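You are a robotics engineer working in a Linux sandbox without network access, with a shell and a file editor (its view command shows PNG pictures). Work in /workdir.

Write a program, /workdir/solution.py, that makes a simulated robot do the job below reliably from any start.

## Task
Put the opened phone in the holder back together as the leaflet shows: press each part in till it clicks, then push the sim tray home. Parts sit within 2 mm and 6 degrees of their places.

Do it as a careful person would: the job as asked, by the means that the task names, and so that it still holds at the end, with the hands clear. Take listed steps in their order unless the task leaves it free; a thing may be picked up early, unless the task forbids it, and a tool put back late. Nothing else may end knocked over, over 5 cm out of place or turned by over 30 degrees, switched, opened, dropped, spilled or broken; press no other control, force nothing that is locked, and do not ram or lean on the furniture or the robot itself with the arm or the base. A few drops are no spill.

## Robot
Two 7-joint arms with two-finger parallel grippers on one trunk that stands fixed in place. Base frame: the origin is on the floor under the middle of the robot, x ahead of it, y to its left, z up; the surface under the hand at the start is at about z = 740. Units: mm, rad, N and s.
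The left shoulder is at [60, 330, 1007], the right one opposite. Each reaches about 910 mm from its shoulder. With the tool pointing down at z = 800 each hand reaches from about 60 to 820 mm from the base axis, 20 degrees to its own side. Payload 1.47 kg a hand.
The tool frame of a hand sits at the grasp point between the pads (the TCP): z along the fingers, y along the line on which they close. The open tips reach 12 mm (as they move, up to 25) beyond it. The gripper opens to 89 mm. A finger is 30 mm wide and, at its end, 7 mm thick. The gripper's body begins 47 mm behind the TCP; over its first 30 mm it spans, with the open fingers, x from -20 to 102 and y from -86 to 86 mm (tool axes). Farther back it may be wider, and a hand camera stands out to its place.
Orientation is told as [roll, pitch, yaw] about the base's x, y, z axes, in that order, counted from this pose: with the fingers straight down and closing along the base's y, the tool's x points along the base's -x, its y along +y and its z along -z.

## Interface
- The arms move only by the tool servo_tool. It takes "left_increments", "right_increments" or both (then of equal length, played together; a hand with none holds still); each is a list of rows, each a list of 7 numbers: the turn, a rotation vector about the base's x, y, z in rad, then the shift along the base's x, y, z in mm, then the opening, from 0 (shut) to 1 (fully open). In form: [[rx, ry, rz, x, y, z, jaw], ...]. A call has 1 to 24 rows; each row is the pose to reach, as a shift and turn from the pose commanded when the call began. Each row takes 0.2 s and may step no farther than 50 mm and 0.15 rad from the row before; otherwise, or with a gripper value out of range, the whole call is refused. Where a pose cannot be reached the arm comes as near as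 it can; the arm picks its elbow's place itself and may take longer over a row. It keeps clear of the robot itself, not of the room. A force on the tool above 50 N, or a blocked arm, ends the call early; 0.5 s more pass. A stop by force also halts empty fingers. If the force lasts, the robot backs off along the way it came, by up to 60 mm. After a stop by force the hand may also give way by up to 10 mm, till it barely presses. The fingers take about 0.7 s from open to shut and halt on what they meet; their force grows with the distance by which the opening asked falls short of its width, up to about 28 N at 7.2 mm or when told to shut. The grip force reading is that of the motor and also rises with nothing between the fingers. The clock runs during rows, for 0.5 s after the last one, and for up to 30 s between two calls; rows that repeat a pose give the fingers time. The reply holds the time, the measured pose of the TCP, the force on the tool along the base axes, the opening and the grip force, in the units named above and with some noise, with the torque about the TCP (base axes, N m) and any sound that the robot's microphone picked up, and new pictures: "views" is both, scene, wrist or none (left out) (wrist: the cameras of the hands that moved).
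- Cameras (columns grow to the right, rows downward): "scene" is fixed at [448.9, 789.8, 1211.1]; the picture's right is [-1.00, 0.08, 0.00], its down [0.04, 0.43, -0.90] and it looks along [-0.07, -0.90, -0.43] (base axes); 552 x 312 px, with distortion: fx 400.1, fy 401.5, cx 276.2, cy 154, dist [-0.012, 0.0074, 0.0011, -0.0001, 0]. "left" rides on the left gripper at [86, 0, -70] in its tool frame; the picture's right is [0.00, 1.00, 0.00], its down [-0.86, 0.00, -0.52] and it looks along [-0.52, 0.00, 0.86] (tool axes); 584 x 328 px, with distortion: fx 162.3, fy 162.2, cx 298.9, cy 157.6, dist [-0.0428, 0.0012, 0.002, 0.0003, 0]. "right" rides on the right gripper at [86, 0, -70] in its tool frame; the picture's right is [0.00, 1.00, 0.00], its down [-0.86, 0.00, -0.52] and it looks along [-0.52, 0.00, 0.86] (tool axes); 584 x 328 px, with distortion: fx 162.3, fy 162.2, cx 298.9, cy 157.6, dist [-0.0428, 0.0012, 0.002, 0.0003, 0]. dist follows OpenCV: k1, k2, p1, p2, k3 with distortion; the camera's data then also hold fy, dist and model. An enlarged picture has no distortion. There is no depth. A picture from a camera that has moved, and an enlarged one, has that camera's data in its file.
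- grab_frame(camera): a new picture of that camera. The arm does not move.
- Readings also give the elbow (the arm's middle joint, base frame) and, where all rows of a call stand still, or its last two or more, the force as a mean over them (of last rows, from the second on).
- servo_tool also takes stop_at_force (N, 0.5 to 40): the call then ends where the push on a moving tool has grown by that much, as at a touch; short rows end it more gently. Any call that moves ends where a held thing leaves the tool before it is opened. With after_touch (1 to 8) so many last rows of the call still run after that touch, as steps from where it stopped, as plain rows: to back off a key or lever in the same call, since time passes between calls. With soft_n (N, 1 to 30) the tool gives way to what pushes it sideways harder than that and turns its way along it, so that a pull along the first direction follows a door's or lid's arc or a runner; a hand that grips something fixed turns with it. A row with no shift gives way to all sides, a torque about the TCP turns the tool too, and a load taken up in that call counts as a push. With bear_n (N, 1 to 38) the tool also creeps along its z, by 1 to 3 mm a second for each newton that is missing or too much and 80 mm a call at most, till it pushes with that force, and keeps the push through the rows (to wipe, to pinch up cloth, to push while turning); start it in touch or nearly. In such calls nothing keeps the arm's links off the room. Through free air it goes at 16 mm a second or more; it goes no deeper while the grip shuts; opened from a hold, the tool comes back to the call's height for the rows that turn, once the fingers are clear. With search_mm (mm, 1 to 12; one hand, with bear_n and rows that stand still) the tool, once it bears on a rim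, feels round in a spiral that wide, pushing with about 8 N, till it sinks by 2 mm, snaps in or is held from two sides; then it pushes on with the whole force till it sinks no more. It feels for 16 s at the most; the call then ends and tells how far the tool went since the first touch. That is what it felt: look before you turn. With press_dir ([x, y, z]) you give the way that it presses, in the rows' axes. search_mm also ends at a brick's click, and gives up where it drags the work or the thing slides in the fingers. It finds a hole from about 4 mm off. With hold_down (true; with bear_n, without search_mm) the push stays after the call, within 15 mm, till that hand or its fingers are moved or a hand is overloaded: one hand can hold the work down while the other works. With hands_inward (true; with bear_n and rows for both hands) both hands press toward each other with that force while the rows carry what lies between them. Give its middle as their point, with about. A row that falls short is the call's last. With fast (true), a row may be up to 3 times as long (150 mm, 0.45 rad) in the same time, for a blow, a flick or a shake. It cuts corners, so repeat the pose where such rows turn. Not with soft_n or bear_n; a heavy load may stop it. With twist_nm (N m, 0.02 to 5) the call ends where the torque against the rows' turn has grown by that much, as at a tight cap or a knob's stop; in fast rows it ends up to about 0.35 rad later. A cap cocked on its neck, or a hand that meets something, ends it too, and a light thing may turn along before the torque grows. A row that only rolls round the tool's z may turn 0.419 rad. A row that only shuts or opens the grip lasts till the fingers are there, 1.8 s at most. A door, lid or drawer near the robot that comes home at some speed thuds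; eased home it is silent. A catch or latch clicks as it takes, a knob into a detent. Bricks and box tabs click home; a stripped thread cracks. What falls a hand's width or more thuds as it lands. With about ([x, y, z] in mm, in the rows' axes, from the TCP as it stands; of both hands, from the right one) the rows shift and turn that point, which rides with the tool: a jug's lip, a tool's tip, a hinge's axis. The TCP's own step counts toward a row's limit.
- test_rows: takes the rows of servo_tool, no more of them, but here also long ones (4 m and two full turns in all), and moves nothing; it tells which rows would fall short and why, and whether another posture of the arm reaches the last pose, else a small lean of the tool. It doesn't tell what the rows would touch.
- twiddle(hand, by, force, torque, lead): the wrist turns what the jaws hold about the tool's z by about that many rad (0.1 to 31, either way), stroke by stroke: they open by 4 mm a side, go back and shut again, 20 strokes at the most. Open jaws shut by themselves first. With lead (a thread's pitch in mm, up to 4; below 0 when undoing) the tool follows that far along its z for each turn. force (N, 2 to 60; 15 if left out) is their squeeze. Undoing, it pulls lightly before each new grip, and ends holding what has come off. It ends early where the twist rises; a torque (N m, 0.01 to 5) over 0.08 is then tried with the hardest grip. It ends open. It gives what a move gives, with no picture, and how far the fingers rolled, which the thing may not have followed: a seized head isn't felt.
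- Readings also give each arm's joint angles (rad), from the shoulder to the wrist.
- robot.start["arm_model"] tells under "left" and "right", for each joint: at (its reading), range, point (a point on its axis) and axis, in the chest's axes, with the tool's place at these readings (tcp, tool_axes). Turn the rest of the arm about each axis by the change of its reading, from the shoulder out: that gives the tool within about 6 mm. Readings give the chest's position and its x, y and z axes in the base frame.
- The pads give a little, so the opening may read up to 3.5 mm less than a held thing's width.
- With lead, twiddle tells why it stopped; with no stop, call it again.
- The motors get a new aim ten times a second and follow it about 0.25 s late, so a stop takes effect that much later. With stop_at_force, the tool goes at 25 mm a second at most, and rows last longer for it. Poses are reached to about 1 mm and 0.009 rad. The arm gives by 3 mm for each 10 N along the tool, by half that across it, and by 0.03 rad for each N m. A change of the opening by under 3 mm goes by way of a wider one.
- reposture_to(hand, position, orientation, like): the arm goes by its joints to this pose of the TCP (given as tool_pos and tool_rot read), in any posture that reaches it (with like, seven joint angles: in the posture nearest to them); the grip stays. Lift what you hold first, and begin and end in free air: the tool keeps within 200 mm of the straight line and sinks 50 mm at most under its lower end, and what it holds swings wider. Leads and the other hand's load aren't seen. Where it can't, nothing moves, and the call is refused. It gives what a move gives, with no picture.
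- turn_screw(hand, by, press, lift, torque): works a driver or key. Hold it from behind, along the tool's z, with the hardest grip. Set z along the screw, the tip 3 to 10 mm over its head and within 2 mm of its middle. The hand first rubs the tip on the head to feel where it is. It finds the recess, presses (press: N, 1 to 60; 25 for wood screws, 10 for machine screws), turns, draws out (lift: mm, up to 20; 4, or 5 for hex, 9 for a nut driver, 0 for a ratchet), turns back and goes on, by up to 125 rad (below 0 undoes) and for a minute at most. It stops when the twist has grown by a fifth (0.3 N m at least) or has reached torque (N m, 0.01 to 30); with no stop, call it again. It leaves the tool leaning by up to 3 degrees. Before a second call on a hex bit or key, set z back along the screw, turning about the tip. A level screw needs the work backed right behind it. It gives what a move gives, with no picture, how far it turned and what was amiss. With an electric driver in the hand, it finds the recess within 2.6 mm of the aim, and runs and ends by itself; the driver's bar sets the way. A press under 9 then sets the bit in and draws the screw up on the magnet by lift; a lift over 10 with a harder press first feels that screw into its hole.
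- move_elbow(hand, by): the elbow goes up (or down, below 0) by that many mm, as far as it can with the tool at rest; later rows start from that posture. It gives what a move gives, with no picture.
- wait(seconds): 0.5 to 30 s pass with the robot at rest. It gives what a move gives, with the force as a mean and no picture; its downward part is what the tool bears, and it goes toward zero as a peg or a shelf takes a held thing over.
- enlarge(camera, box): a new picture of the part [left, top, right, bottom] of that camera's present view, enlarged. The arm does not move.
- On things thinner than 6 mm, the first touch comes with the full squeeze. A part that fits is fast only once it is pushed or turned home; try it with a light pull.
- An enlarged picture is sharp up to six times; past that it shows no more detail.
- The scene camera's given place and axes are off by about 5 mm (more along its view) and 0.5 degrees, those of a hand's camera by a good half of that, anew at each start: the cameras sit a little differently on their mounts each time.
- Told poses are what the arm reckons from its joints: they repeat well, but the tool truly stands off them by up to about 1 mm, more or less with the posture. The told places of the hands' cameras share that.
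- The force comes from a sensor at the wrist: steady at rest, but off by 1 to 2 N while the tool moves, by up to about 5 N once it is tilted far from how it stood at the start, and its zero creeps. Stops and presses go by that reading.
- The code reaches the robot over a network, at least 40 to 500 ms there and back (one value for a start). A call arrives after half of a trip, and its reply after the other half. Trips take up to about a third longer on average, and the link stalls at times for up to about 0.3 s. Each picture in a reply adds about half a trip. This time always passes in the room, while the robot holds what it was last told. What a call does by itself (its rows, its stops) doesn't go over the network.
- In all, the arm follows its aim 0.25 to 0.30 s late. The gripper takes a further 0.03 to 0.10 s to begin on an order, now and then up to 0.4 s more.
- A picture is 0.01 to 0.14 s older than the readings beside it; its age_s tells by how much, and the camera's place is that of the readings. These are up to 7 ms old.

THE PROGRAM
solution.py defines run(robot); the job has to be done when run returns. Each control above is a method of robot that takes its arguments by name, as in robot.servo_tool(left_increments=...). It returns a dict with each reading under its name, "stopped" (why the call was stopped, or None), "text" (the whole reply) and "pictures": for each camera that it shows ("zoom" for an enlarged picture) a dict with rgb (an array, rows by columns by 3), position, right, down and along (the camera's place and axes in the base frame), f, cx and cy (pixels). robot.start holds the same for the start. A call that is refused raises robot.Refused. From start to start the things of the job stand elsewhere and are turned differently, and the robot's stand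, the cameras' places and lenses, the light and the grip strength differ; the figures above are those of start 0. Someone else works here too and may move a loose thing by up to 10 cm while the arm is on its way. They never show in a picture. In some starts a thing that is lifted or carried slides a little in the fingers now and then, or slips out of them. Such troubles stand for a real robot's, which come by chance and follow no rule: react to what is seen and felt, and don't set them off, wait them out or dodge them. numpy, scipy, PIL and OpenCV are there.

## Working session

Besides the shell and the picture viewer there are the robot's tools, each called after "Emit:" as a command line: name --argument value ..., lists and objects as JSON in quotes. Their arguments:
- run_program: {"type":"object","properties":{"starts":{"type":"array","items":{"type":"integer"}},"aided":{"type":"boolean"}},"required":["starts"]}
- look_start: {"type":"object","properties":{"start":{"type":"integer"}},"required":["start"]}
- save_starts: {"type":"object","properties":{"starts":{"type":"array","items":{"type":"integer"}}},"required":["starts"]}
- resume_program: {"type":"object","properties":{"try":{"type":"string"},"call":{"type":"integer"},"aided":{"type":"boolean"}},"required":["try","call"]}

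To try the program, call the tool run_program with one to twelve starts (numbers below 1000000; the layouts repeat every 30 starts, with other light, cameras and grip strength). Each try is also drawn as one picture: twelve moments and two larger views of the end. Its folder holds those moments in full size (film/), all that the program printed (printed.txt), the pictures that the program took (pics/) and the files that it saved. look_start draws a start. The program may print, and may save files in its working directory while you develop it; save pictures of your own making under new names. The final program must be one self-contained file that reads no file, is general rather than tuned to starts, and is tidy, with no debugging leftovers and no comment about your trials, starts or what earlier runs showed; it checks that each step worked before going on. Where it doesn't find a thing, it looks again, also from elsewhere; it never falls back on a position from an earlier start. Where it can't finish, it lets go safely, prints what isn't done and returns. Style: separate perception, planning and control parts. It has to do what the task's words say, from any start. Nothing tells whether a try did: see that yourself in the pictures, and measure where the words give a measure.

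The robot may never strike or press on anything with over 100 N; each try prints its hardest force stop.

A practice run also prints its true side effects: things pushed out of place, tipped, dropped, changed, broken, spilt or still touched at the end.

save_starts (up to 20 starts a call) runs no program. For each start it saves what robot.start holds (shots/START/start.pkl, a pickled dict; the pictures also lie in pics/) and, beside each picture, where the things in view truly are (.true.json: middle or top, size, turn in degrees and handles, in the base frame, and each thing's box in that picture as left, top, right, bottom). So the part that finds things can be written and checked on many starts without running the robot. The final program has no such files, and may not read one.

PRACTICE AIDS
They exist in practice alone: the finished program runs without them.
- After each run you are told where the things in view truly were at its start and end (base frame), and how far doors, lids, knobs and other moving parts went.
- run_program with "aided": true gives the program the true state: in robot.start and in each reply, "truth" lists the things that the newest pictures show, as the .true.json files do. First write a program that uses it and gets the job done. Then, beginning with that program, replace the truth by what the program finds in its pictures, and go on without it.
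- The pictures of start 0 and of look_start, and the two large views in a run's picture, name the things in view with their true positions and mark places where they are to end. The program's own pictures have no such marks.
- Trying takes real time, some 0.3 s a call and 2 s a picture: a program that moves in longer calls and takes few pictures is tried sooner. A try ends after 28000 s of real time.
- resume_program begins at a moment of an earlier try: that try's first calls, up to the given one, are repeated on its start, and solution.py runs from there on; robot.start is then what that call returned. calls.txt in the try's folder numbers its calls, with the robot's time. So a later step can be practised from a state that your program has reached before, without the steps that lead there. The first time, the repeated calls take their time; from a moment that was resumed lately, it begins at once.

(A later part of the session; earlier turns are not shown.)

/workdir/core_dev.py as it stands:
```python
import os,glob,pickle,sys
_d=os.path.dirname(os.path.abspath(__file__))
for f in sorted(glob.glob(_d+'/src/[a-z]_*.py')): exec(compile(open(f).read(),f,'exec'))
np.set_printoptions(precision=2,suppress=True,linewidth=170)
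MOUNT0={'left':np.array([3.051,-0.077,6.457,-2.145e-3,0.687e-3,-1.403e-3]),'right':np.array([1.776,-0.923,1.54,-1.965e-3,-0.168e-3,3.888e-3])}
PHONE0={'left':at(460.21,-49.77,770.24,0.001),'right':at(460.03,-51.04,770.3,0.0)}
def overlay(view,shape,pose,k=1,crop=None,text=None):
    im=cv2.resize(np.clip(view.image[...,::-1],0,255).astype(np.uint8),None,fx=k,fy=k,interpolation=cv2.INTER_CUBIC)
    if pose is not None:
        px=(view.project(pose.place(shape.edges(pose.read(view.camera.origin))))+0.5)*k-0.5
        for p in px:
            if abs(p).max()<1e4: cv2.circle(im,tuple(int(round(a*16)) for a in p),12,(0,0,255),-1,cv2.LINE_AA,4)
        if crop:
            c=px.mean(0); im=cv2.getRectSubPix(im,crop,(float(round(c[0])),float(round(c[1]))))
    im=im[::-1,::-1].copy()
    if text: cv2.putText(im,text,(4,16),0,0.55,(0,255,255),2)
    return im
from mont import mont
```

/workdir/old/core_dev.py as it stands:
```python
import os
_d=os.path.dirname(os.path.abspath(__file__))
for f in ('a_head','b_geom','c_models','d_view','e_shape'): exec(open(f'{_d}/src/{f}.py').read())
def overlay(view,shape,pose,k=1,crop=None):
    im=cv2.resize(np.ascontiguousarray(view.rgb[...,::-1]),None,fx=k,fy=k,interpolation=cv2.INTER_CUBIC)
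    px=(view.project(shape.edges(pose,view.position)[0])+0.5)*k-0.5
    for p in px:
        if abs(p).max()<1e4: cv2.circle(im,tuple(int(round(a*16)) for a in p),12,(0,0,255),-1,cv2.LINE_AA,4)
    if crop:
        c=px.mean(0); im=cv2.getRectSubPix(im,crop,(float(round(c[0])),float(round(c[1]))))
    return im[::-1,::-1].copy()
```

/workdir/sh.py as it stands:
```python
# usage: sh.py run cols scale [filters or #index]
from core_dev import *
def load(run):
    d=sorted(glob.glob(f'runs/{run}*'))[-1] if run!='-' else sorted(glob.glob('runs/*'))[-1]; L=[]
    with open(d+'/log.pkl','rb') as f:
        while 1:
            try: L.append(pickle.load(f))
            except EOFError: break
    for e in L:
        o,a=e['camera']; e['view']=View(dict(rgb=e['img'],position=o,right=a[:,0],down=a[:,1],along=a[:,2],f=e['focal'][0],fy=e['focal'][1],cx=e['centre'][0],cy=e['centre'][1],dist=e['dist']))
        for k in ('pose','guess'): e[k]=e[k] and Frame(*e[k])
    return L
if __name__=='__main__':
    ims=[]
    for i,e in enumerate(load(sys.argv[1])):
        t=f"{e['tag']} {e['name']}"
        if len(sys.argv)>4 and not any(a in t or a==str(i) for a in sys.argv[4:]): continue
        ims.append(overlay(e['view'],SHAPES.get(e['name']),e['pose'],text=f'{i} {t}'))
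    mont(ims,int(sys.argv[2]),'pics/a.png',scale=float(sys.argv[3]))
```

```bash
cd /workdir; head -30 runs/016*/calls.txt | tr '\n' ';'; ls runs/016*/pics | head -30 | tr '\n' ' '; python3 sh.py 016 3 0.8 9 10 26 28 29 34 36 2 12
```

```text
1 2.9 s servo_tool;2 5.6 s servo_tool;3 5.8 s grab_frame;4 9.1 s servo_tool;5 9.4 s enlarge;6 12.6 s servo_tool;7 15.6 s servo_tool;8 15.8 s enlarge;9 19.6 s servo_tool;10 19.8 s enlarge;11 23.7 s servo_tool;12 23.9 s enlarge;13 27.4 s servo_tool;14 28.7 s servo_tool;15 32.1 s servo_tool;16 34.0 s servo_tool;17 37.5 s servo_tool;18 40.7 s servo_tool;19 44.9 s servo_tool;20 45.0 s grab_frame;21 48.4 s servo_tool;22 48.6 s enlarge;23 51.8 s servo_tool;24 54.8 s servo_tool;25 55.0 s enlarge;26 58.8 s servo_tool;27 59.0 s enlarge;28 63.1 s servo_tool;29 63.3 s enlarge;30 66.8 s servo_tool;000_left.json 000_left.png 000_right.json 000_right.png 000_scene.json 000_scene.png 004_left.json 004_left.png 006_zoom.json 006_zoom.png 010_zoom.json 010_zoom.png 013_zoom.json 013_zoom.png 015_zoom.json 015_zoom.png 026_right.json 026_right.png 029_zoom.json 029_zoom.png 033_zoom.json 033_zoom.png 035_zoom.json 035_zoom.png 038_zoom.json 038_zoom.png 046_left.json 046_left.png 049_zoom.json 049_zoom.png 
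```

View /workdir/pics/a.png

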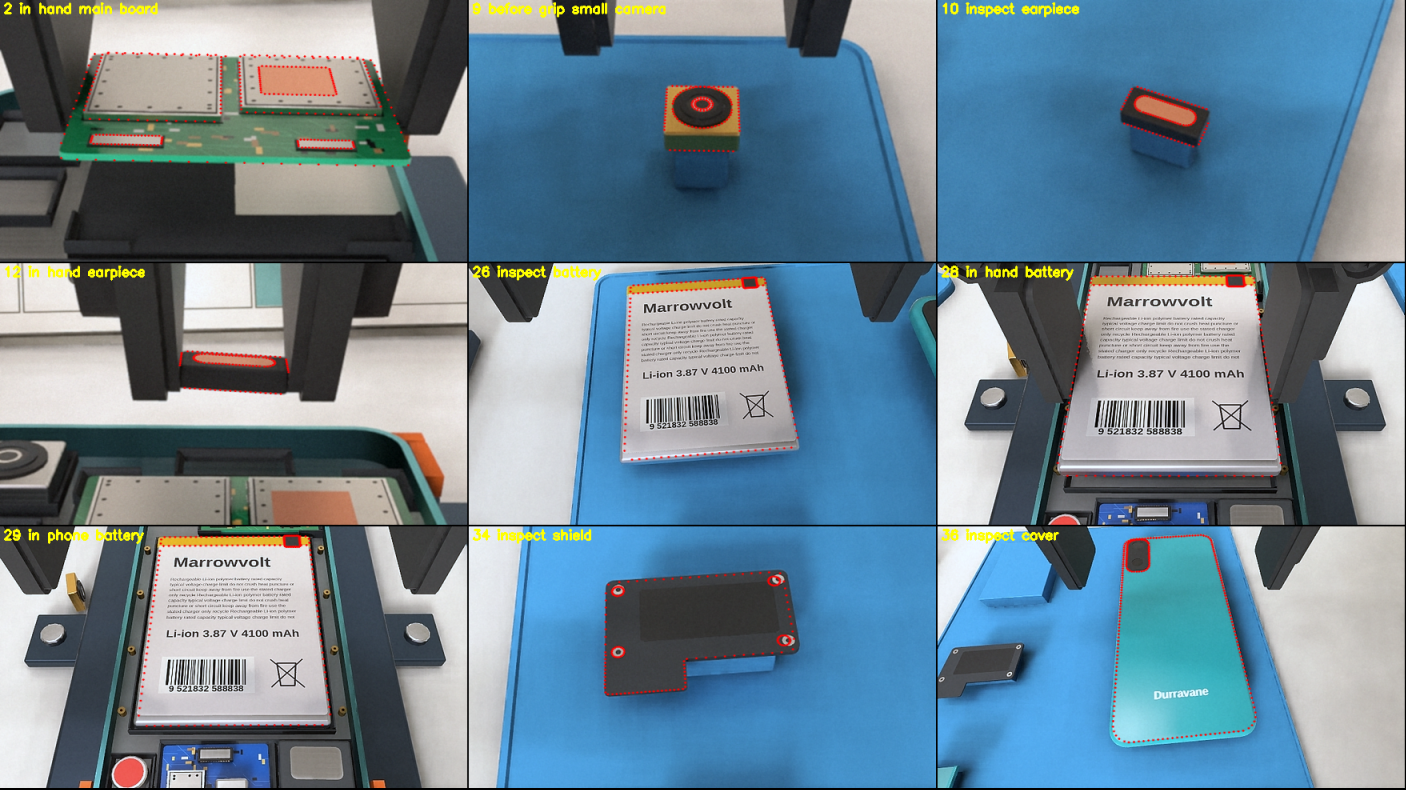

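View /workdir/runs/016_start12/film.png

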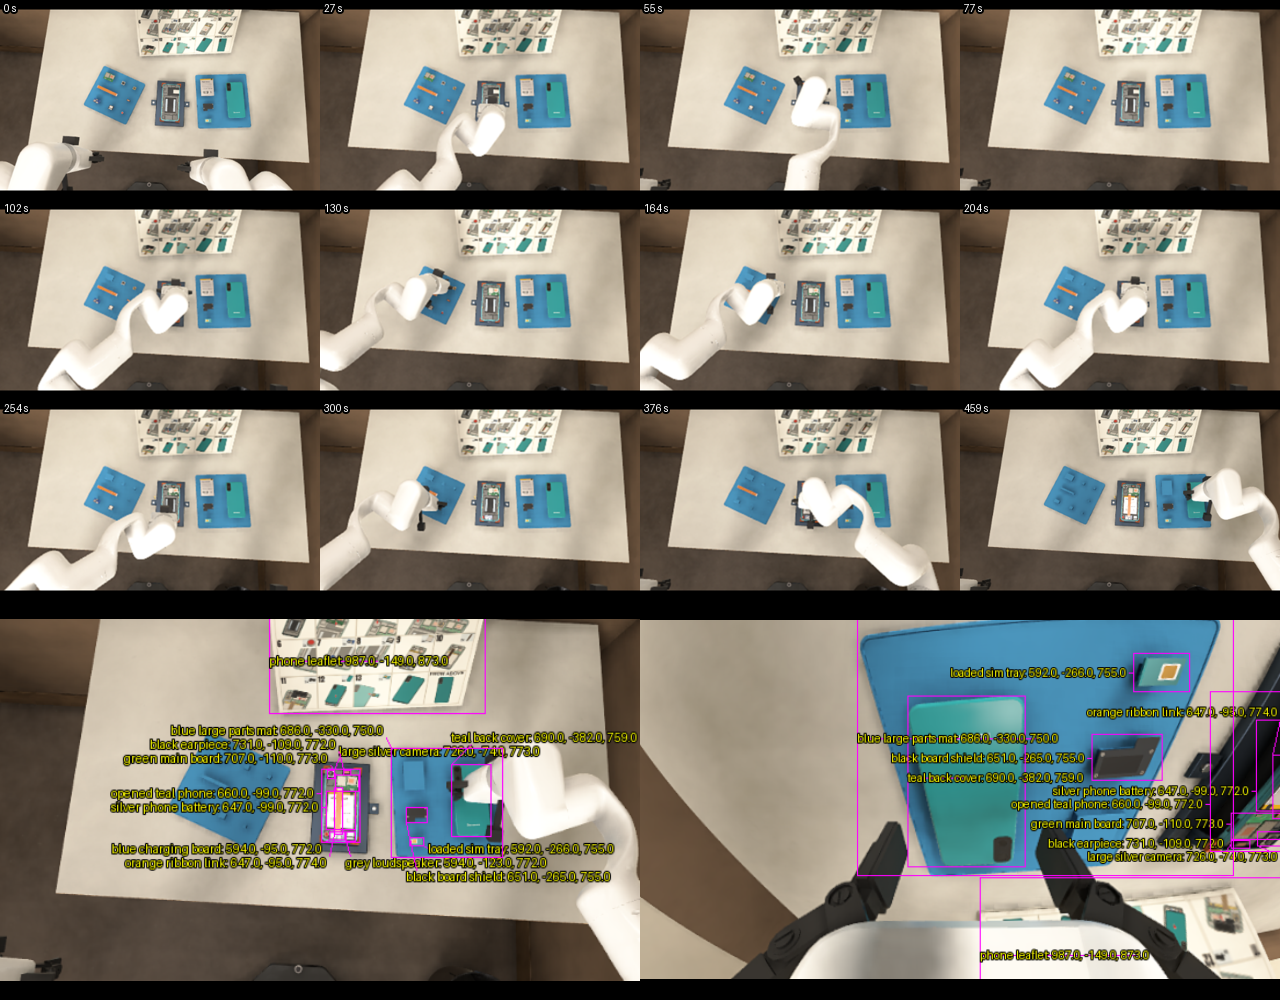

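```bash
cd /workdir && wc -l src/*.py && cat src/a_head.py src/b_geom.py src/c_models.py
```

```text
   12 src/a_head.py
   66 src/b_geom.py
   79 src/c_models.py
   59 src/d_view.py
  149 src/e_shape.py
   40 src/f_locate.py
   76 src/g_plan.py
  100 src/h_arm.py
  194 src/i_job.py
  775 total
"""Refit the opened phone: find each part, set it in its place, press it till it clicks, push the sim tray home.

Units are mm, rad and N. The phone, the mats and the parts each have a frame of their own: u points to the phone's top
end, v to its left and z up, from the phone's floor or from the thing's underside. A hand's frame sits at its TCP, with
z up when the fingers point down, y along their closing line, and the camera on the -x side.
"""
from collections import namedtuple

import cv2
import numpy as np
from scipy.optimize import least_squares
from scipy.spatial.transform import Rotation


# ---------------------------------------------------------------------------------------------------------------------
# Geometry
# ---------------------------------------------------------------------------------------------------------------------

QUARTER = np.pi / 2


def wrap(angle, period=2 * np.pi):
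    return (angle + period / 2) % period - period / 2


def turn(yaw):
    c, s = np.cos(yaw), np.sin(yaw)
    return np.array([[c, -s, 0], [s, c, 0], [0, 0, 1]])


class Frame:
    """A rigid pose. `a * b` is the pose b, given in the frame a."""

    def __init__(self, origin, axes):
        self.origin, self.axes = np.array(origin, float), np.array(axes, float)

    def __mul__(self, inner):
        return Frame(self.place(inner.origin), self.axes @ inner.axes)

    def inverse(self):
        return Frame(-self.origin @ self.axes, self.axes.T)

    def place(self, points):
        """Points of this frame in the outer frame."""
        return np.asarray(points, float) @ self.axes.T + self.origin

    def read(self, points):
        """Points of the outer frame in this frame."""
        return (np.asarray(points, float) - self.origin) @ self.axes

    def shifted(self, shift):
        return Frame(self.origin + shift, self.axes)

    def raised(self, height):
        return self.shifted([0, 0, height])

    def nudged(self, step):
        """Shifted by step[:3] and turned by the rotation vector step[3:], both in its own axes."""
        return self * Frame(step[:3], cv2.Rodrigues(np.array(step[3:], float))[0])

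    def step_to(self, other):
        """The step by which `nudged` leads to the other pose."""
        return np.append(self.read(other.origin), Rotation.from_matrix(self.axes.T @ other.axes).as_rotvec())

    def levelled(self):
        return at(*self.origin, self.yaw)

    @property
    def yaw(self):
        return np.arctan2(self.axes[1, 0] - self.axes[0, 1], self.axes[0, 0] + self.axes[1, 1])

    @property
    def tilt(self):
        return np.arccos(np.clip(self.axes[2, 2], -1, 1))


def at(x=0.0, y=0.0, z=0.0, yaw=0.0, pitch=0.0, roll=0.0):
    return Frame([x, y, z], Rotation.from_euler("xyz", [roll, pitch, yaw]).as_matrix())


# ---------------------------------------------------------------------------------------------------------------------
# The phone, the mats and the parts
# ---------------------------------------------------------------------------------------------------------------------

Slab = namedtuple("Slab", "u v length width corner bottom top colour")

SILVER, BLACK, WHITE, COPPER = (185, 176, 170), (50, 50, 53), (240, 235, 238), (200, 128, 98)
TEAL, SLATE, BLUE, GREY = (75, 160, 162), (70, 70, 72), (70, 140, 205), (150, 148, 152)

LOOKS = {
    "main board": [
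        (0, 0, 33, 46, 1, 0, 1, (50, 112, 75)), (3.6, 11.5, 21.5, 19.1, 0, 1.1, 2.05, SILVER),
        (5.3, -11, 18.6, 20, 0, 1.1, 2.05, SILVER), (5, -9.5, 10.1, 11.1, 0, 2.15, 2.15, COPPER),
        (-13.4, 14.4, 2.55, 9.3, 0, 1.35, 1.35, SILVER), (-13.4, -12.05, 2.2, 7.35, 0, 1.35, 1.35, SILVER)],
    "large camera": [
        (0, 0, 14.9, 14.9, 0.3, 0, 3.9, SILVER), (0, 0, 12, 12, 6, 4.2, 4.9, BLACK),
        (0, 0, 4.2, 4.2, 2.1, 5.15, 5.15, SILVER), (0, 0, 3, 3, 1.5, 5.15, 5.15, BLACK)],
    "small camera": [
        (0, 0, 11.9, 11.9, 0.3, 0, 3.6, (195, 150, 75)), (0, 0, 9.6, 9.6, 4.8, 3.85, 4.5, BLACK),
        (0, 0, 3.4, 3.4, 1.7, 4.75, 4.75, SILVER), (0, 0, 2.4, 2.4, 1.2, 4.75, 4.75, BLACK)],
    "earpiece": [(0, 0, 7, 16, 0.3, 0, 3.15, BLACK), (0, 0, 3.8, 12.2, 1.9, 3.5, 3.5, COPPER)],
    "vibration motor": [(0, 0, 10, 10, 5, 0, 3, (165, 165, 172)), (0, 0, 8.1, 8.1, 4.05, 3.6, 3.6, (210, 62, 60))],
    "charging board": [
        (0, 0, 18, 30, 1, 0, 1.1, (55, 80, 150)), (-3, 8, 8.1, 10.1, 0, 1.3, 3.1, SILVER),
        (-5.3, -4.55, 7.3, 8.7, 0.8, 1.7, 3.75, SILVER), (5.5, 0, 3.7, 9.9, 0, 1.2, 3.3, BLACK),
        (5.5, 0, 2.55, 8.4, 0, 3.4, 3.4, SILVER)],
    "loudspeaker": [
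        (0, 0, 18, 20, 0.8, 0, 3.95, (62, 63, 68)), (2.4, 0, 9.2, 14.1, 1.5, 4.5, 4.5, SILVER),
        (-6.5, 0, 3.15, 14.15, 0, 4.5, 4.5, WHITE)],
    "battery": [
        (0, 0, 77.6, 57.8, 0.5, 0, 3.5, (185, 180, 180)), (36.4, 0, 4.8, 57.6, 0, 4.2, 4.2, (215, 168, 45)),
        (36, -22.1, 6, 6, 0, 4.3, 4.3, BLACK)],
    "ribbon": [
        (0, 0, 98.1, 12.1, 0, 0.1, 0.3, (195, 120, 60)), (46.7, 0, 4, 10.1, 0, 0.35, 0.35, SILVER),
        (-46.7, 0, 4, 10.1, 0, 0.35, 0.35, SILVER)],
    "shield": [
        (4, 0, 24, 44, 2, 0.6, 0.9, (66, 66, 70)), (-10.5, 13, 11, 18, 1, 0.6, 0.9, (66, 66, 70)),
        *[(u, v, 2.9, 2.9, 1.45, 1, 1, SILVER) for u in (13, -5) for v in (19.05, -19.6)]],
    "cover": [(0, 0, 158, 75, 9, 0, 3, (55, 160, 165)), (56.7, 25.5, 37.3, 18, 7, 4, 4.8, BLACK)],
    "sim tray": [
        (0, 0, 15, 27.4, 1, 0, 1.35, (85, 158, 158)), (0, 5, 8.9, 12.3, 0.5, 1.35, 1.35, WHITE),
        (0, 5, 7.1, 9, 1.2, 1.35, 1.35, (202, 157, 78))],
    "battery bed": [
        (-13, 0, 66, 48, 0, 0, 0, SLATE), *[(-13, v, 54.1, 8.1, 0, 0.05, 0.05, (190, 205, 230)) for v in (17, -17)]],
    "left mat": [(0, 0, 200, 210, 8, 0, 4, BLUE)],
    "right mat": [(0, 0, 240, 230, 8, 0, 4, BLUE)],
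}
LOOKS["phone"] = [(0, 0, 158, 75, 9, 0, 4.5, TEAL), (0, 0, 152, 70, 6, 4.5, 0, GREY), *LOOKS["battery bed"],
                  (47.5, -10.1, 35, 48, 0, 0, 2, SLATE), (47.5, -22, 16.3, 24, 0, 2.05, 2.05, SILVER)]

TABLE = 740.0       # about where the table's top is; the heights that matter are felt
PHONE_FLOOR = 30.2  # above the table
RIM = 5.1           # the phone's rim above its floor

# side:     the hand that works the part, and so the mat that it lies on
# rest:     its pedestal, in the mat's frame
# seat:     its place, in the phone's frame
# symmetry: how many turns of it look alike
# grips:    the hand's yaw in its frame, the best first
# hold:     where the middle of the fingers' lower edge is when they grip it
# crown:    the point of its top that is felt and pressed
Part = namedtuple("Part", "name side rest seat symmetry grips hold crown")

PARTS = [  # in the leaflet's order
    Part("main board", "left", at(60, 55, 14.2), at(47.5, -10.1, 2.05), 1, (1, 0), (0, 0, -2.4), (1, 0, 2.1)),
    Part("large camera", "left", at(60, -15, 14.2), at(66, 25.5), 4, (0, 1), (0, 0, 0.3), (0, 0, 5.1)),
    Part("small camera", "left", at(60, -70, 14.2), at(46.5, 25.5), 4, (0, 1), (0, 0, 0.1), (0, 0, 4.75)),
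    Part("earpiece", "left", at(0, -70, 14.2), at(71.5, -9), 2, (1, 0), (0, 0, -0.3), (-1.2, 0, 3.45)),
    Part("vibration motor", "left", at(-60, -70, 14.2), at(-65.5, 28), 0, (0, 1), (0, 0, -0.4), (0, -1.5, 3.6)),
    Part("charging board", "left", at(-60, 55, 14.2), at(-65.5, 4.5), 1, (1, 0), (0, 0, -2.2), (0, 0, 3.3)),
    Part("loudspeaker", "left", at(-60, -15, 14.2), at(-65.5, -23.2), 1, (1, 0), (0, 0, 0.5), (0, 0, 4.5)),
    Part("battery", "right", at(58, 68, 14.2), at(-12.5, 0), 1, (0,), (0, 0, 0.1), (0, 0, 4.2)),
    Part("ribbon", "left", at(0, 35, 14.1, QUARTER), at(-13.4, 4.3, 4.2), 2, (0,), (0, 0, -3), (0, 0, 0.3)),
    Part("shield", "right", at(-30, 68, 14.2), at(47.5, -10.1, 4.2), 1, (0,), (4, 0, -2.3), (3, 0, 1)),
    Part("cover", "right", at(0, -52, 17.2), at(0, 0, 3.1), 1, (0,), (0, 0, -0.3), (0, 0, 3.7)),
    Part("sim tray", "right", at(-88, 72, 14.2), at(47.55, -23.8, 0.05), 1, (-1,), (0, -14, -2.3), (0, 0, 1.35)),
]
```

```bash
cd /workdir && cat src/d_view.py src/e_shape.py src/f_locate.py
```

```text
# ---------------------------------------------------------------------------------------------------------------------
# Perception: pictures, shapes and how to match them
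# ---------------------------------------------------------------------------------------------------------------------

class View:
    """A picture and its camera, whose x is the picture's right, y its down and z the way it looks.

    `mount` is the step from the told camera to the true one, `white` the colour that a grey thing has in the picture.
    """

    def __init__(self, picture, mount=np.zeros(6), white=np.ones(3)):
        left, _, right = np.linalg.svd(np.stack([picture[k] for k in ("right", "down", "along")], 1))
        self.told = Frame(picture["position"], left @ right)
        self.camera = self.told.nudged(mount)
        self.focal = np.array([picture["f"], picture.get("fy", picture["f"])], float)
        self.centre = np.array([picture["cx"], picture["cy"]], float)
        self.dist = picture.get("dist")
        self.image = (picture["rgb"] / white).astype(np.float32)
        self.smooth = cv2.GaussianBlur(self.image, (0, 0), 0.8)
        self.size = np.array(self.image.shape[1::-1])

    def project(self, points, camera=None):
        local = (camera or self.camera).read(points)
        depth = np.maximum(local[..., 2], 1e-3)
        x, y = local[..., 0] / depth, local[..., 1] / depth
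        if self.dist is not None:
            k1, k2, p1, p2, k3 = self.dist
            r2 = np.minimum(x * x + y * y, 6.0)
            radial = 1 + r2 * (k1 + r2 * (k2 + r2 * k3))
            x, y = (x * radial + 2 * p1 * x * y + p2 * (r2 + 2 * x * x),
                    y * radial + 2 * p2 * x * y + p1 * (r2 + 2 * y * y))
        return np.stack([x, y], -1) * self.focal + self.centre

    def inside(self, pixels, margin=0):
        return np.all((pixels >= margin) & (pixels <= self.size - 1 - margin), axis=-1)

    def sample(self, pixels, image=None):
        """The colours at a two-dimensional array of pixels."""
        pixels = np.clip(pixels, -10, self.size + 10).astype(np.float32)
        return cv2.remap(self.smooth if image is None else image, pixels[..., 0], pixels[..., 1], cv2.INTER_CUBIC,
                         borderMode=cv2.BORDER_REPLICATE)

    def scale(self, point):
        """Pixels per mm at that point."""
        return self.focal[0] / max(self.camera.read(point)[2], 1.0)

    def plan(self, plane, count, cell):
        """The picture laid flat on a frame's xy plane, `count` cells to each side, and which of the cells it shows."""
        x, y = np.meshgrid(*[np.arange(-count, count + 1) * cell] * 2)
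        pixels = self.project(plane.place(np.stack([x, y, 0 * x], -1)))
        image = cv2.GaussianBlur(self.image, (0, 0), max(0.35 * cell * self.scale(plane.origin), 0.3))
        return self.sample(pixels, image), self.inside(pixels)

    def slide(self, pose, z):
        """The pose moved along the line of sight to the height z."""
        ray = pose.origin - self.camera.origin
        return pose.shifted(ray * (z - pose.origin[2]) / ray[2])


def tint(colours):
    """Colours without their brightness; dark ones count as nearly grey."""
    colours = np.asarray(colours, float)
    return (colours + 12) / (colours.sum(-1, keepdims=True) + 36)


class Shape:
    """What a thing looks like: slabs with rounded corners, listed from the lowest up, and points along their edges."""

    def __init__(self, slabs):
        self.slabs = [Slab(*s) for s in slabs]
        self.height = max(s.top for s in self.slabs)
        colours = np.array([s.colour for s in self.slabs], float)
        tables = []
        for i, slab in enumerate(self.slabs):
            points, normals = self.rim(slab, np.clip((slab.length + slab.width) / 30, 0.5, 2.5))
            inner, outer = self.slab_at(points - 0.2 * normals), self.slab_at(points + 0.2 * normals)
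            contrast = (colours[outer] - colours[i]) * (outer >= 0)[:, None]
            keep = (inner == i) & (outer < i) & ((outer < 0) | contrast.any(1))
            heights = np.tile([slab.bottom, slab.top], (len(points), 1))
            tables.append(np.column_stack([points, normals, heights, contrast])[keep])
        self.points, self.normals, self.heights, contrast = np.split(np.vstack(tables), [2, 4, 6], axis=1)
        self.contrast = contrast / np.maximum(np.linalg.norm(contrast, axis=1, keepdims=True), 1)
        self.radius = np.hypot(*self.points.T).max()
        spots = np.mgrid[-1:1:31j, -1:1:31j].reshape(2, -1).T * (abs(self.points).max(0) - 0.5)
        owner = self.slab_at(spots)
        self.spots = np.column_stack([spots, [self.slabs[i].top for i in owner]])[owner >= 0]
        self.tints = tint(colours[owner[owner >= 0]])

    @staticmethod
    def rim(slab, spacing):
        """Points along a slab's outline and the outward normals there; sharp corners are left out."""
        half = np.array([slab.length, slab.width]) / 2 - slab.corner
        points, normals = [], []
        for quarter in range(4):
            normal = np.round(turn(quarter * QUARTER)[:2, 0])
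            along = np.array([-normal[1], normal[0]])
            reach = abs(along) @ half
            count = int(round(2 * reach / spacing))
            for t in (np.arange(count) + 0.5) / max(count, 1) * 2 - 1:
                points.append(normal * (half + slab.corner) + along * t * max(reach - 0.2, 0))
                normals.append(normal)
            count = int(round(slab.corner * QUARTER / spacing)) if slab.corner > 0.9 else 0
            for angle in (quarter + (np.arange(count) + 0.5) / max(count, 1)) * QUARTER:
                normals.append(turn(angle)[:2, 0])
                points.append((normal + along) * half + slab.corner * normals[-1])
        return np.array(points) + [slab.u, slab.v], np.array(normals)

    def slab_at(self, points):
        """The uppermost slab at each point, or -1."""
        found = np.full(points.shape[:-1], -1)
        for i, s in enumerate(self.slabs):
            over = np.maximum(abs(points - [s.u, s.v]) - (np.array([s.length, s.width]) / 2 - s.corner), 0)
            found[np.hypot(over[..., 0], over[..., 1]) <= s.corner] = i
        return found

    def edges(self, eye):
        """The edge points as seen from a point of the shape's frame: a slab's foot toward the eye, else its top."""
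        facing = ((eye[:2] - self.points) * self.normals).sum(1) > 0
        return np.column_stack([self.points, np.where(facing, *self.heights.T)])


class Trace:
    """The edges of a picture that lie within `reach` pixels of where a shape at a pose has its own."""

    def __init__(self, view, shape, pose, reach):
        points = shape.edges(pose.read(view.camera.origin))
        normals = np.column_stack([shape.normals, np.zeros(len(points))])
        pixels = view.project(pose.place(points))
        along = view.project(pose.place(points + 0.1 * np.cross([0, 0, 1], normals))) - pixels
        along /= np.maximum(np.linalg.norm(along, axis=1, keepdims=True), 1e-9)
        across = np.stack([-along[:, 1], along[:, 0]], 1)
        across *= np.sign(((view.project(pose.place(points + 0.1 * normals)) - pixels) * across).sum(1, keepdims=True))
        steps = np.arange(-reach - 1, reach + 1.01, 0.5)
        lines = pixels[:, None] + steps[:, None] * across[:, None]
        profile = np.mean([view.sample(lines + side * along[:, None]) for side in (-1.2, 0, 1.2)], axis=0)
        change, steps = profile[:, 2:] - profile[:, :-2], steps[1:-1]
        strength = np.where(shape.contrast.any(1)[:, None], (change * shape.contrast[:, None]).sum(2),
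                            np.linalg.norm(change, axis=2))
        middle = strength[:, 1:-1]
        peak = (middle >= strength[:, :-2]) & (middle > strength[:, 2:]) & (middle > 3)
        merit = np.sqrt(abs(middle)) * peak * np.exp(-0.5 * (steps[1:-1] / reach) ** 2)
        rows, best = np.arange(len(pixels)), merit.argmax(1) + 1
        before, top, after = (strength[rows, best + k] for k in (-1, 0, 1))
        offset = steps[best] + np.clip((before - after) / np.minimum(before - 2 * top + after, -1e-6), -2, 2) / 4
        shown = view.inside(pixels, 3)
        found = shown & peak.any(1)
        self.view, self.points, self.across = view, points[found], across[found]
        self.pixels = (pixels + offset[:, None] * across)[found]
        self.expected = max(shown.sum(), len(points) / 3)

    def errors(self, pose, camera=None):
        return ((self.view.project(pose.place(self.points), camera) - self.pixels) * self.across).sum(1)


Match = namedtuple("Match", "pose score colour")


def fit(view, shape, start, prior, freedom):
    """Lay the shape's edges on the picture's, from the pose `start`.

    The pose is held to `prior` by the six spreads in `freedom`. The match tells the shares of edges and of colours
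    that agree.
    """
    step, freedom = prior.step_to(start), np.array(freedom, float)
    for reach in (8, 5, 3, 3):
        trace = Trace(view, shape, prior.nudged(step), reach)
        for _ in range(3):
            errors = trace.errors(prior.nudged(step))
            slopes = np.stack([trace.errors(prior.nudged(step + d)) - errors for d in np.eye(6) * 1e-4], 1) * 1e4
            weights = 150 / trace.expected / (1 + (errors / (reach / 5)) ** 2)
            step -= np.linalg.solve(slopes.T * weights @ slopes + np.diag(freedom ** -2),
                                    slopes.T * weights @ errors + step / freedom ** 2)
    pose = prior.nudged(step)
    pixels = view.project(pose.place(shape.spots))
    alike = np.linalg.norm(tint(view.sample(pixels[None])[0]) - shape.tints, axis=1) < 0.1
    shown = view.inside(pixels)
    return Match(pose, (abs(trace.errors(pose)) < 1).sum() / trace.expected, alike[shown].sum() / max(shown.sum(), 1))


def search(view, shape, guess, radius, swing, count):
    """The likeliest poses of the shape within `radius` and `swing` of the guess, by how the edges run."""
    cell = max(shape.radius / 32, radius / 300, 0.3, 0.7 / view.scale(guess.origin))
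    half, span = int(shape.radius / cell + 5 / cell) + 2, int(radius / cell) + 1
    level = shape.heights.mean()
    image, shown = view.plan(guess * at(z=level), span + half, cell)
    image = np.sqrt(np.maximum(image, 0))
    dx, dy = (cv2.Sobel(image, cv2.CV_32F, *order) / 8 for order in ((1, 0), (0, 1)))
    xx, xy, yy = (dx * dx).sum(2), (dx * dy).sum(2), (dy * dy).sum(2)
    grain = np.stack([xx - yy, 2 * xy], -1) * (shown / (xx + yy + 0.1))[..., None].astype(np.float32)
    yaws = np.linspace(-swing, swing, 2 * int(np.ceil(swing * shape.radius / cell / 2.2)) + 1)
    scores = []
    for yaw in yaws:
        eye = (guess * at(yaw=yaw)).read(view.camera.origin)
        points = shape.edges(eye)
        points += (points - eye) * ((level - points[:, 2]) / (points[:, 2] - eye[2]))[:, None]
        column, row = np.clip(np.round((points @ turn(yaw).T)[:, :2] / cell).astype(int), -half, half).T + half
        angle = 2 * (np.arctan2(shape.normals[:, 1], shape.normals[:, 0]) + yaw)
        pattern = np.zeros((2 * half + 1, 2 * half + 1, 2), np.float32)
        np.add.at(pattern, (row, column), np.stack([np.cos(angle), np.sin(angle)], 1))
        scores.append(cv2.matchTemplate(grain, cv2.GaussianBlur(pattern, (0, 0), 0.7), cv2.TM_CCORR))
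    scores, poses = np.array(scores), []
    for _ in range(count):
        index, row, column = np.unravel_index(scores.argmax(), scores.shape)
        poses.append(guess * at((column - span) * cell, (row - span) * cell, 0, yaws[index]))
        scores[abs(wrap(yaws - yaws[index])) < 0.5, max(row - 4, 0):row + 5, max(column - 4, 0):column + 5] = -np.inf
    return poses


SHAPES = {name: Shape(slabs) for name, slabs in LOOKS.items()}

LYING = (20, 20, 0.02, 1e-3, 1e-3, 0.5)  # spreads of a pose: flat, at a known height


def locate(view, name, guess, radius, swing, freedom=LYING, count=3):
    """The best match of the named thing within `radius` and `swing` of the guess."""
    shape = SHAPES[name]
    starts = search(view, shape, guess, radius, swing, count)
    return max((fit(view, shape, start, guess if swing < 1 and radius < 20 else start, freedom) for start in starts),
               key=lambda match: match.score + match.colour / 2)


def white_of(view):
    """The colour of the table in a picture, scaled to a mean of one."""
    plan, shown = view.plan(at(*view.camera.origin[:2], TABLE).shifted([120, 0, 0]), 60, 5)
    colours = plan[shown]
    pale = colours[colours.min(1) >= np.percentile(colours.min(1), 60)]
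    white = np.median(pale, axis=0)
    return white / white.mean()


def calibrate(views, phone, floor):
    """The camera's mount and the phone's pose, from views of the battery bed at several yaws and its felt height."""
    bed, count = SHAPES["battery bed"], len(views)
    traces = [Trace(view, bed, locate(view, "battery bed", phone, 16, 0.06, (9, 9, 9, .02, .02, .1)).pose, 3)
              for view in views]

    def errors(x):
        mount, pose, slips = x[:6], at(x[6], x[7], floor, x[8]), x[9:].reshape(count, 3)
        seen = [t.errors(pose, t.view.told.nudged(mount).shifted(slip)) for t, slip in zip(traces, slips)]
        return np.concatenate([*seen, slips.ravel() / 0.15, mount[:3] / 8, mount[3:] / 0.005])

    x = np.concatenate([np.zeros(6), phone.origin[:2], [phone.yaw], np.zeros(3 * count)])
    x = least_squares(errors, x, x_scale="jac", loss="soft_l1").x
    result = least_squares(errors, x, x_scale="jac", loss="cauchy")
    x = result.x
    return x[:6], at(x[6], x[7], floor, x[8]), np.mean(abs(result.fun) < 1)
```

```bash
cd /workdir && cat src/g_plan.py src/h_arm.py
```

```text
# ---------------------------------------------------------------------------------------------------------------------
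# Planning
# ---------------------------------------------------------------------------------------------------------------------

FINGER = 15.0  # half the width of a finger
OPEN = 88.8    # the widest opening
LEANS = np.radians(np.arange(0, 35, 2))

Grip = namedtuple("Grip", "hand width")  # the hand's pose in the part's frame, and the part's width between the pads


class Trouble(Exception):
    """A step that did not work."""


def tip_depth(gap):
    """How far the fingertips reach beyond the TCP."""
    return np.interp(gap, [0, 8.1, 18.1, 35.9, 58.1, 75.8, OPEN], [24.3, 24.9, 25.1, 24.1, 21.3, 16.8, 12.2])


CORNER = np.array([0.5 - FINGER, 0, -tip_depth(0)])  # the corner of the shut fingertips that feels and presses


class Reach:
    """Which poses an arm can take, with its elbow still a little bent."""

    def __init__(self, start, side):
        model = start["arm_model"][side]
        shoulder, elbow, wrist = (np.array(model["point"][i]) for i in (1, 3, 5))
        self.shoulder = np.array(start["chest position"]) + shoulder @ np.array(start["chest axes"])
        self.length = np.linalg.norm(elbow - shoulder) + np.linalg.norm(wrist - elbow) - 12
        self.tool = abs((wrist - model["tcp"]) @ model["tool_axes"][2])
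        self.offset = np.sqrt(np.sum((wrist - model["tcp"]) ** 2) - self.tool ** 2)
        self.outward = 1 if side == "left" else -1

    def yaw(self, pose):
        """The pose's yaw, counted within the turn that the wrist allows."""
        middle = self.outward * 2.3
        return middle + wrap(pose.yaw - middle)

    def allows(self, pose):
        x, y, z = pose.read(self.shoulder)
        return np.hypot(z - self.tool, np.hypot(x, y) - self.offset) < self.length and abs(self.yaw(pose)) < 4.8

    def lean_to(self, spot, place, least=0.0):
        """The hand pose that brings a spot of the hand to a level frame, leaning outward no more than it must."""
        for lean in np.maximum(LEANS, least):
            pose = place * at(pitch=-lean) * at(*-np.array(spot))
            if self.allows(pose) and self.allows(pose.raised(25)):
                return pose
        raise Trouble("it is out of reach")


def grips_of(part):
    """The ways to hold a part, the most upright first. Leaning fingers hold it near their low corner."""
    body = SHAPES[part.name].slabs[0]
    for lean in LEANS:
        for quarters in [q + half for half in (0, 2) for q in part.grips]:
            width = body.length if quarters % 2 else body.width
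            for sign in (-1, 1) if lean else (0,):
                hold = at(*part.hold, quarters * QUARTER)
                if part.name == "sim tray":
                    hand = hold * at(-FINGER) * at(pitch=sign * lean) * at(FINGER)
                else:
                    hand = hold * at(pitch=sign * lean) * at(-sign * (FINGER - 3))
                yield Grip(hand * at(z=tip_depth(width)), width)


def plan_grip(reach, part, pose, goal):
    """A grip with which the arm reaches both the part where it lies and the pose where it is let go."""
    for grip in grips_of(part):
        if all(reach.allows((place * grip.hand).raised(up)) for place in (pose, goal) for up in (0, 25)):
            return grip
    raise Trouble("no grip reaches both the part and its place")


# ---------------------------------------------------------------------------------------------------------------------
# Control
# ---------------------------------------------------------------------------------------------------------------------

class Arm:
    """One arm with its gripper and camera."""

    def __init__(self, robot, side):
        self.robot, self.side, self.reply = robot, side, robot.start
        self.reach = Reach(robot.start, side)
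        self.aim, self.opening = self.pose, self.gap
        self.lens = View(robot.start["pictures"][side])
        self.eye = self.pose.inverse() * self.lens.told
        self.mount, self.white = np.zeros(6), white_of(self.lens)
        self.clicks = 0

    def read(self, name):
        return np.array(self.reply[f"{self.side}_{name}"], float)

    @property
    def pose(self):
        return at(*self.read("tool_pos"), *self.read("tool_rot")[::-1])

    @property
    def gap(self):
        return float(self.read("finger_gap"))

    def holds(self, width):
        return self.read("grip_force") > 1.5 and abs(self.gap - width) < 1.5

    def play(self, poses, **options):
        """Send poses as the rows of one call. Tells why the call was stopped, if it was."""
        rows = [[*Rotation.from_matrix(pose.axes @ self.aim.axes.T).as_rotvec().tolist(),
                 *(pose.origin - self.aim.origin).tolist(), float(self.opening / OPEN)] for pose in poses]
        self.reply = self.robot.servo_tool(**{f"{self.side}_increments": rows}, **options)
        self.clicks += sum("snap" in line or "click" in line for line in self.reply["text"].splitlines()
                           if line.startswith("heard"))
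        miss = poses[-1].step_to(self.pose)
        astray = np.linalg.norm(miss[:3]) > 2 or np.linalg.norm(miss[3:]) > 0.03
        free = np.linalg.norm(self.read("wrist_force")) < 2.5
        self.aim = self.pose if self.reply["stopped"] or astray and free else poses[-1]
        return self.reply["stopped"]

    def path(self, start, goal, pace):
        """Poses from start to goal, at most `pace` mm apart, turning the way that the wrist allows."""
        first, last = self.reach.yaw(start), self.reach.yaw(goal)
        lean = at(yaw=-first).axes @ start.axes
        tilt = Rotation.from_matrix(at(yaw=-last).axes @ goal.axes @ lean.T).as_rotvec()
        shift = goal.origin - start.origin
        count = int(max(np.linalg.norm(shift) / pace, (abs(last - first) + np.linalg.norm(tilt)) / 0.13)) + 1
        return [Frame(start.origin + t * shift,
                      turn(first + t * (last - first)) @ Rotation.from_rotvec(t * tilt).as_matrix() @ lean)
                for t in np.arange(1, count + 1) / count]

    def move(self, *goals, pace=40, opening=None, rest=1, **options):
        """Go through the goals in straight lines. Tells why the arm was stopped, if it was."""
        if opening is not None:
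            self.opening = float(np.clip(opening, 0, OPEN))
        poses = [pose for start, goal in zip((self.aim, *goals), goals) for pose in self.path(start, goal, pace)]
        poses += poses[-1:] * rest
        for part in np.array_split(poses, (len(poses) - 1) // 22 + 1):
            if self.play(list(part), **options):
                break
        return self.reply["stopped"]

    def travel(self, goal, height, opening=None):
        """Go up to the height, across, and down to the goal."""
        over = [pose.raised(max(height - pose.origin[2], 0)) for pose in (self.aim, goal)]
        return self.move(*over, goal, pace=30, opening=opening)

    def set_opening(self, opening):
        self.move(self.aim, opening=opening, rest=3)

    def feel(self, shift, force=2.0, pace=0.8):
        """Creep by the shift till the push has grown by the force. Tells whether it did."""
        return bool(self.move(self.aim.shifted(shift), pace=pace, rest=0, stop_at_force=force))

    def settle(self, goal, tolerance, hop=(0, 0, 3)):
        """The arm lands with some scatter: hop off and land again till it is within the tolerances of the goal."""
        for _ in range(8):
            miss = self.pose.origin - goal.origin
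            if np.all(abs(miss) <= tolerance):
                break
            landing = Frame(goal.origin + (self.aim.origin - self.pose.origin) / 3, goal.axes)
            if self.move(landing.shifted(hop), landing, pace=4, stop_at_force=4):
                break

    def look_around(self):
        return View(self.robot.grab_frame(camera=self.side)["pictures"][self.side], self.mount, self.white)

    def look(self, pose, radius):
        """An enlarged picture of what lies within the radius of a pose."""
        ring = pose.place([radius * turn(angle)[:, 0] for angle in np.arange(8) * np.pi / 4])
        pixels = self.lens.project(ring, (self.pose * self.eye).nudged(self.mount))
        size = self.lens.size * np.clip((np.ptp(pixels, axis=0) / self.lens.size).max(), 1 / 6, 1)
        corner = np.clip((pixels.min(0) + pixels.max(0) - size) / 2, 0, self.lens.size - size)
        reply = self.robot.enlarge(camera=self.side, box=[*corner.tolist(), *(corner + size).tolist()])
        return View(reply["pictures"]["zoom"], self.mount, self.white)
```

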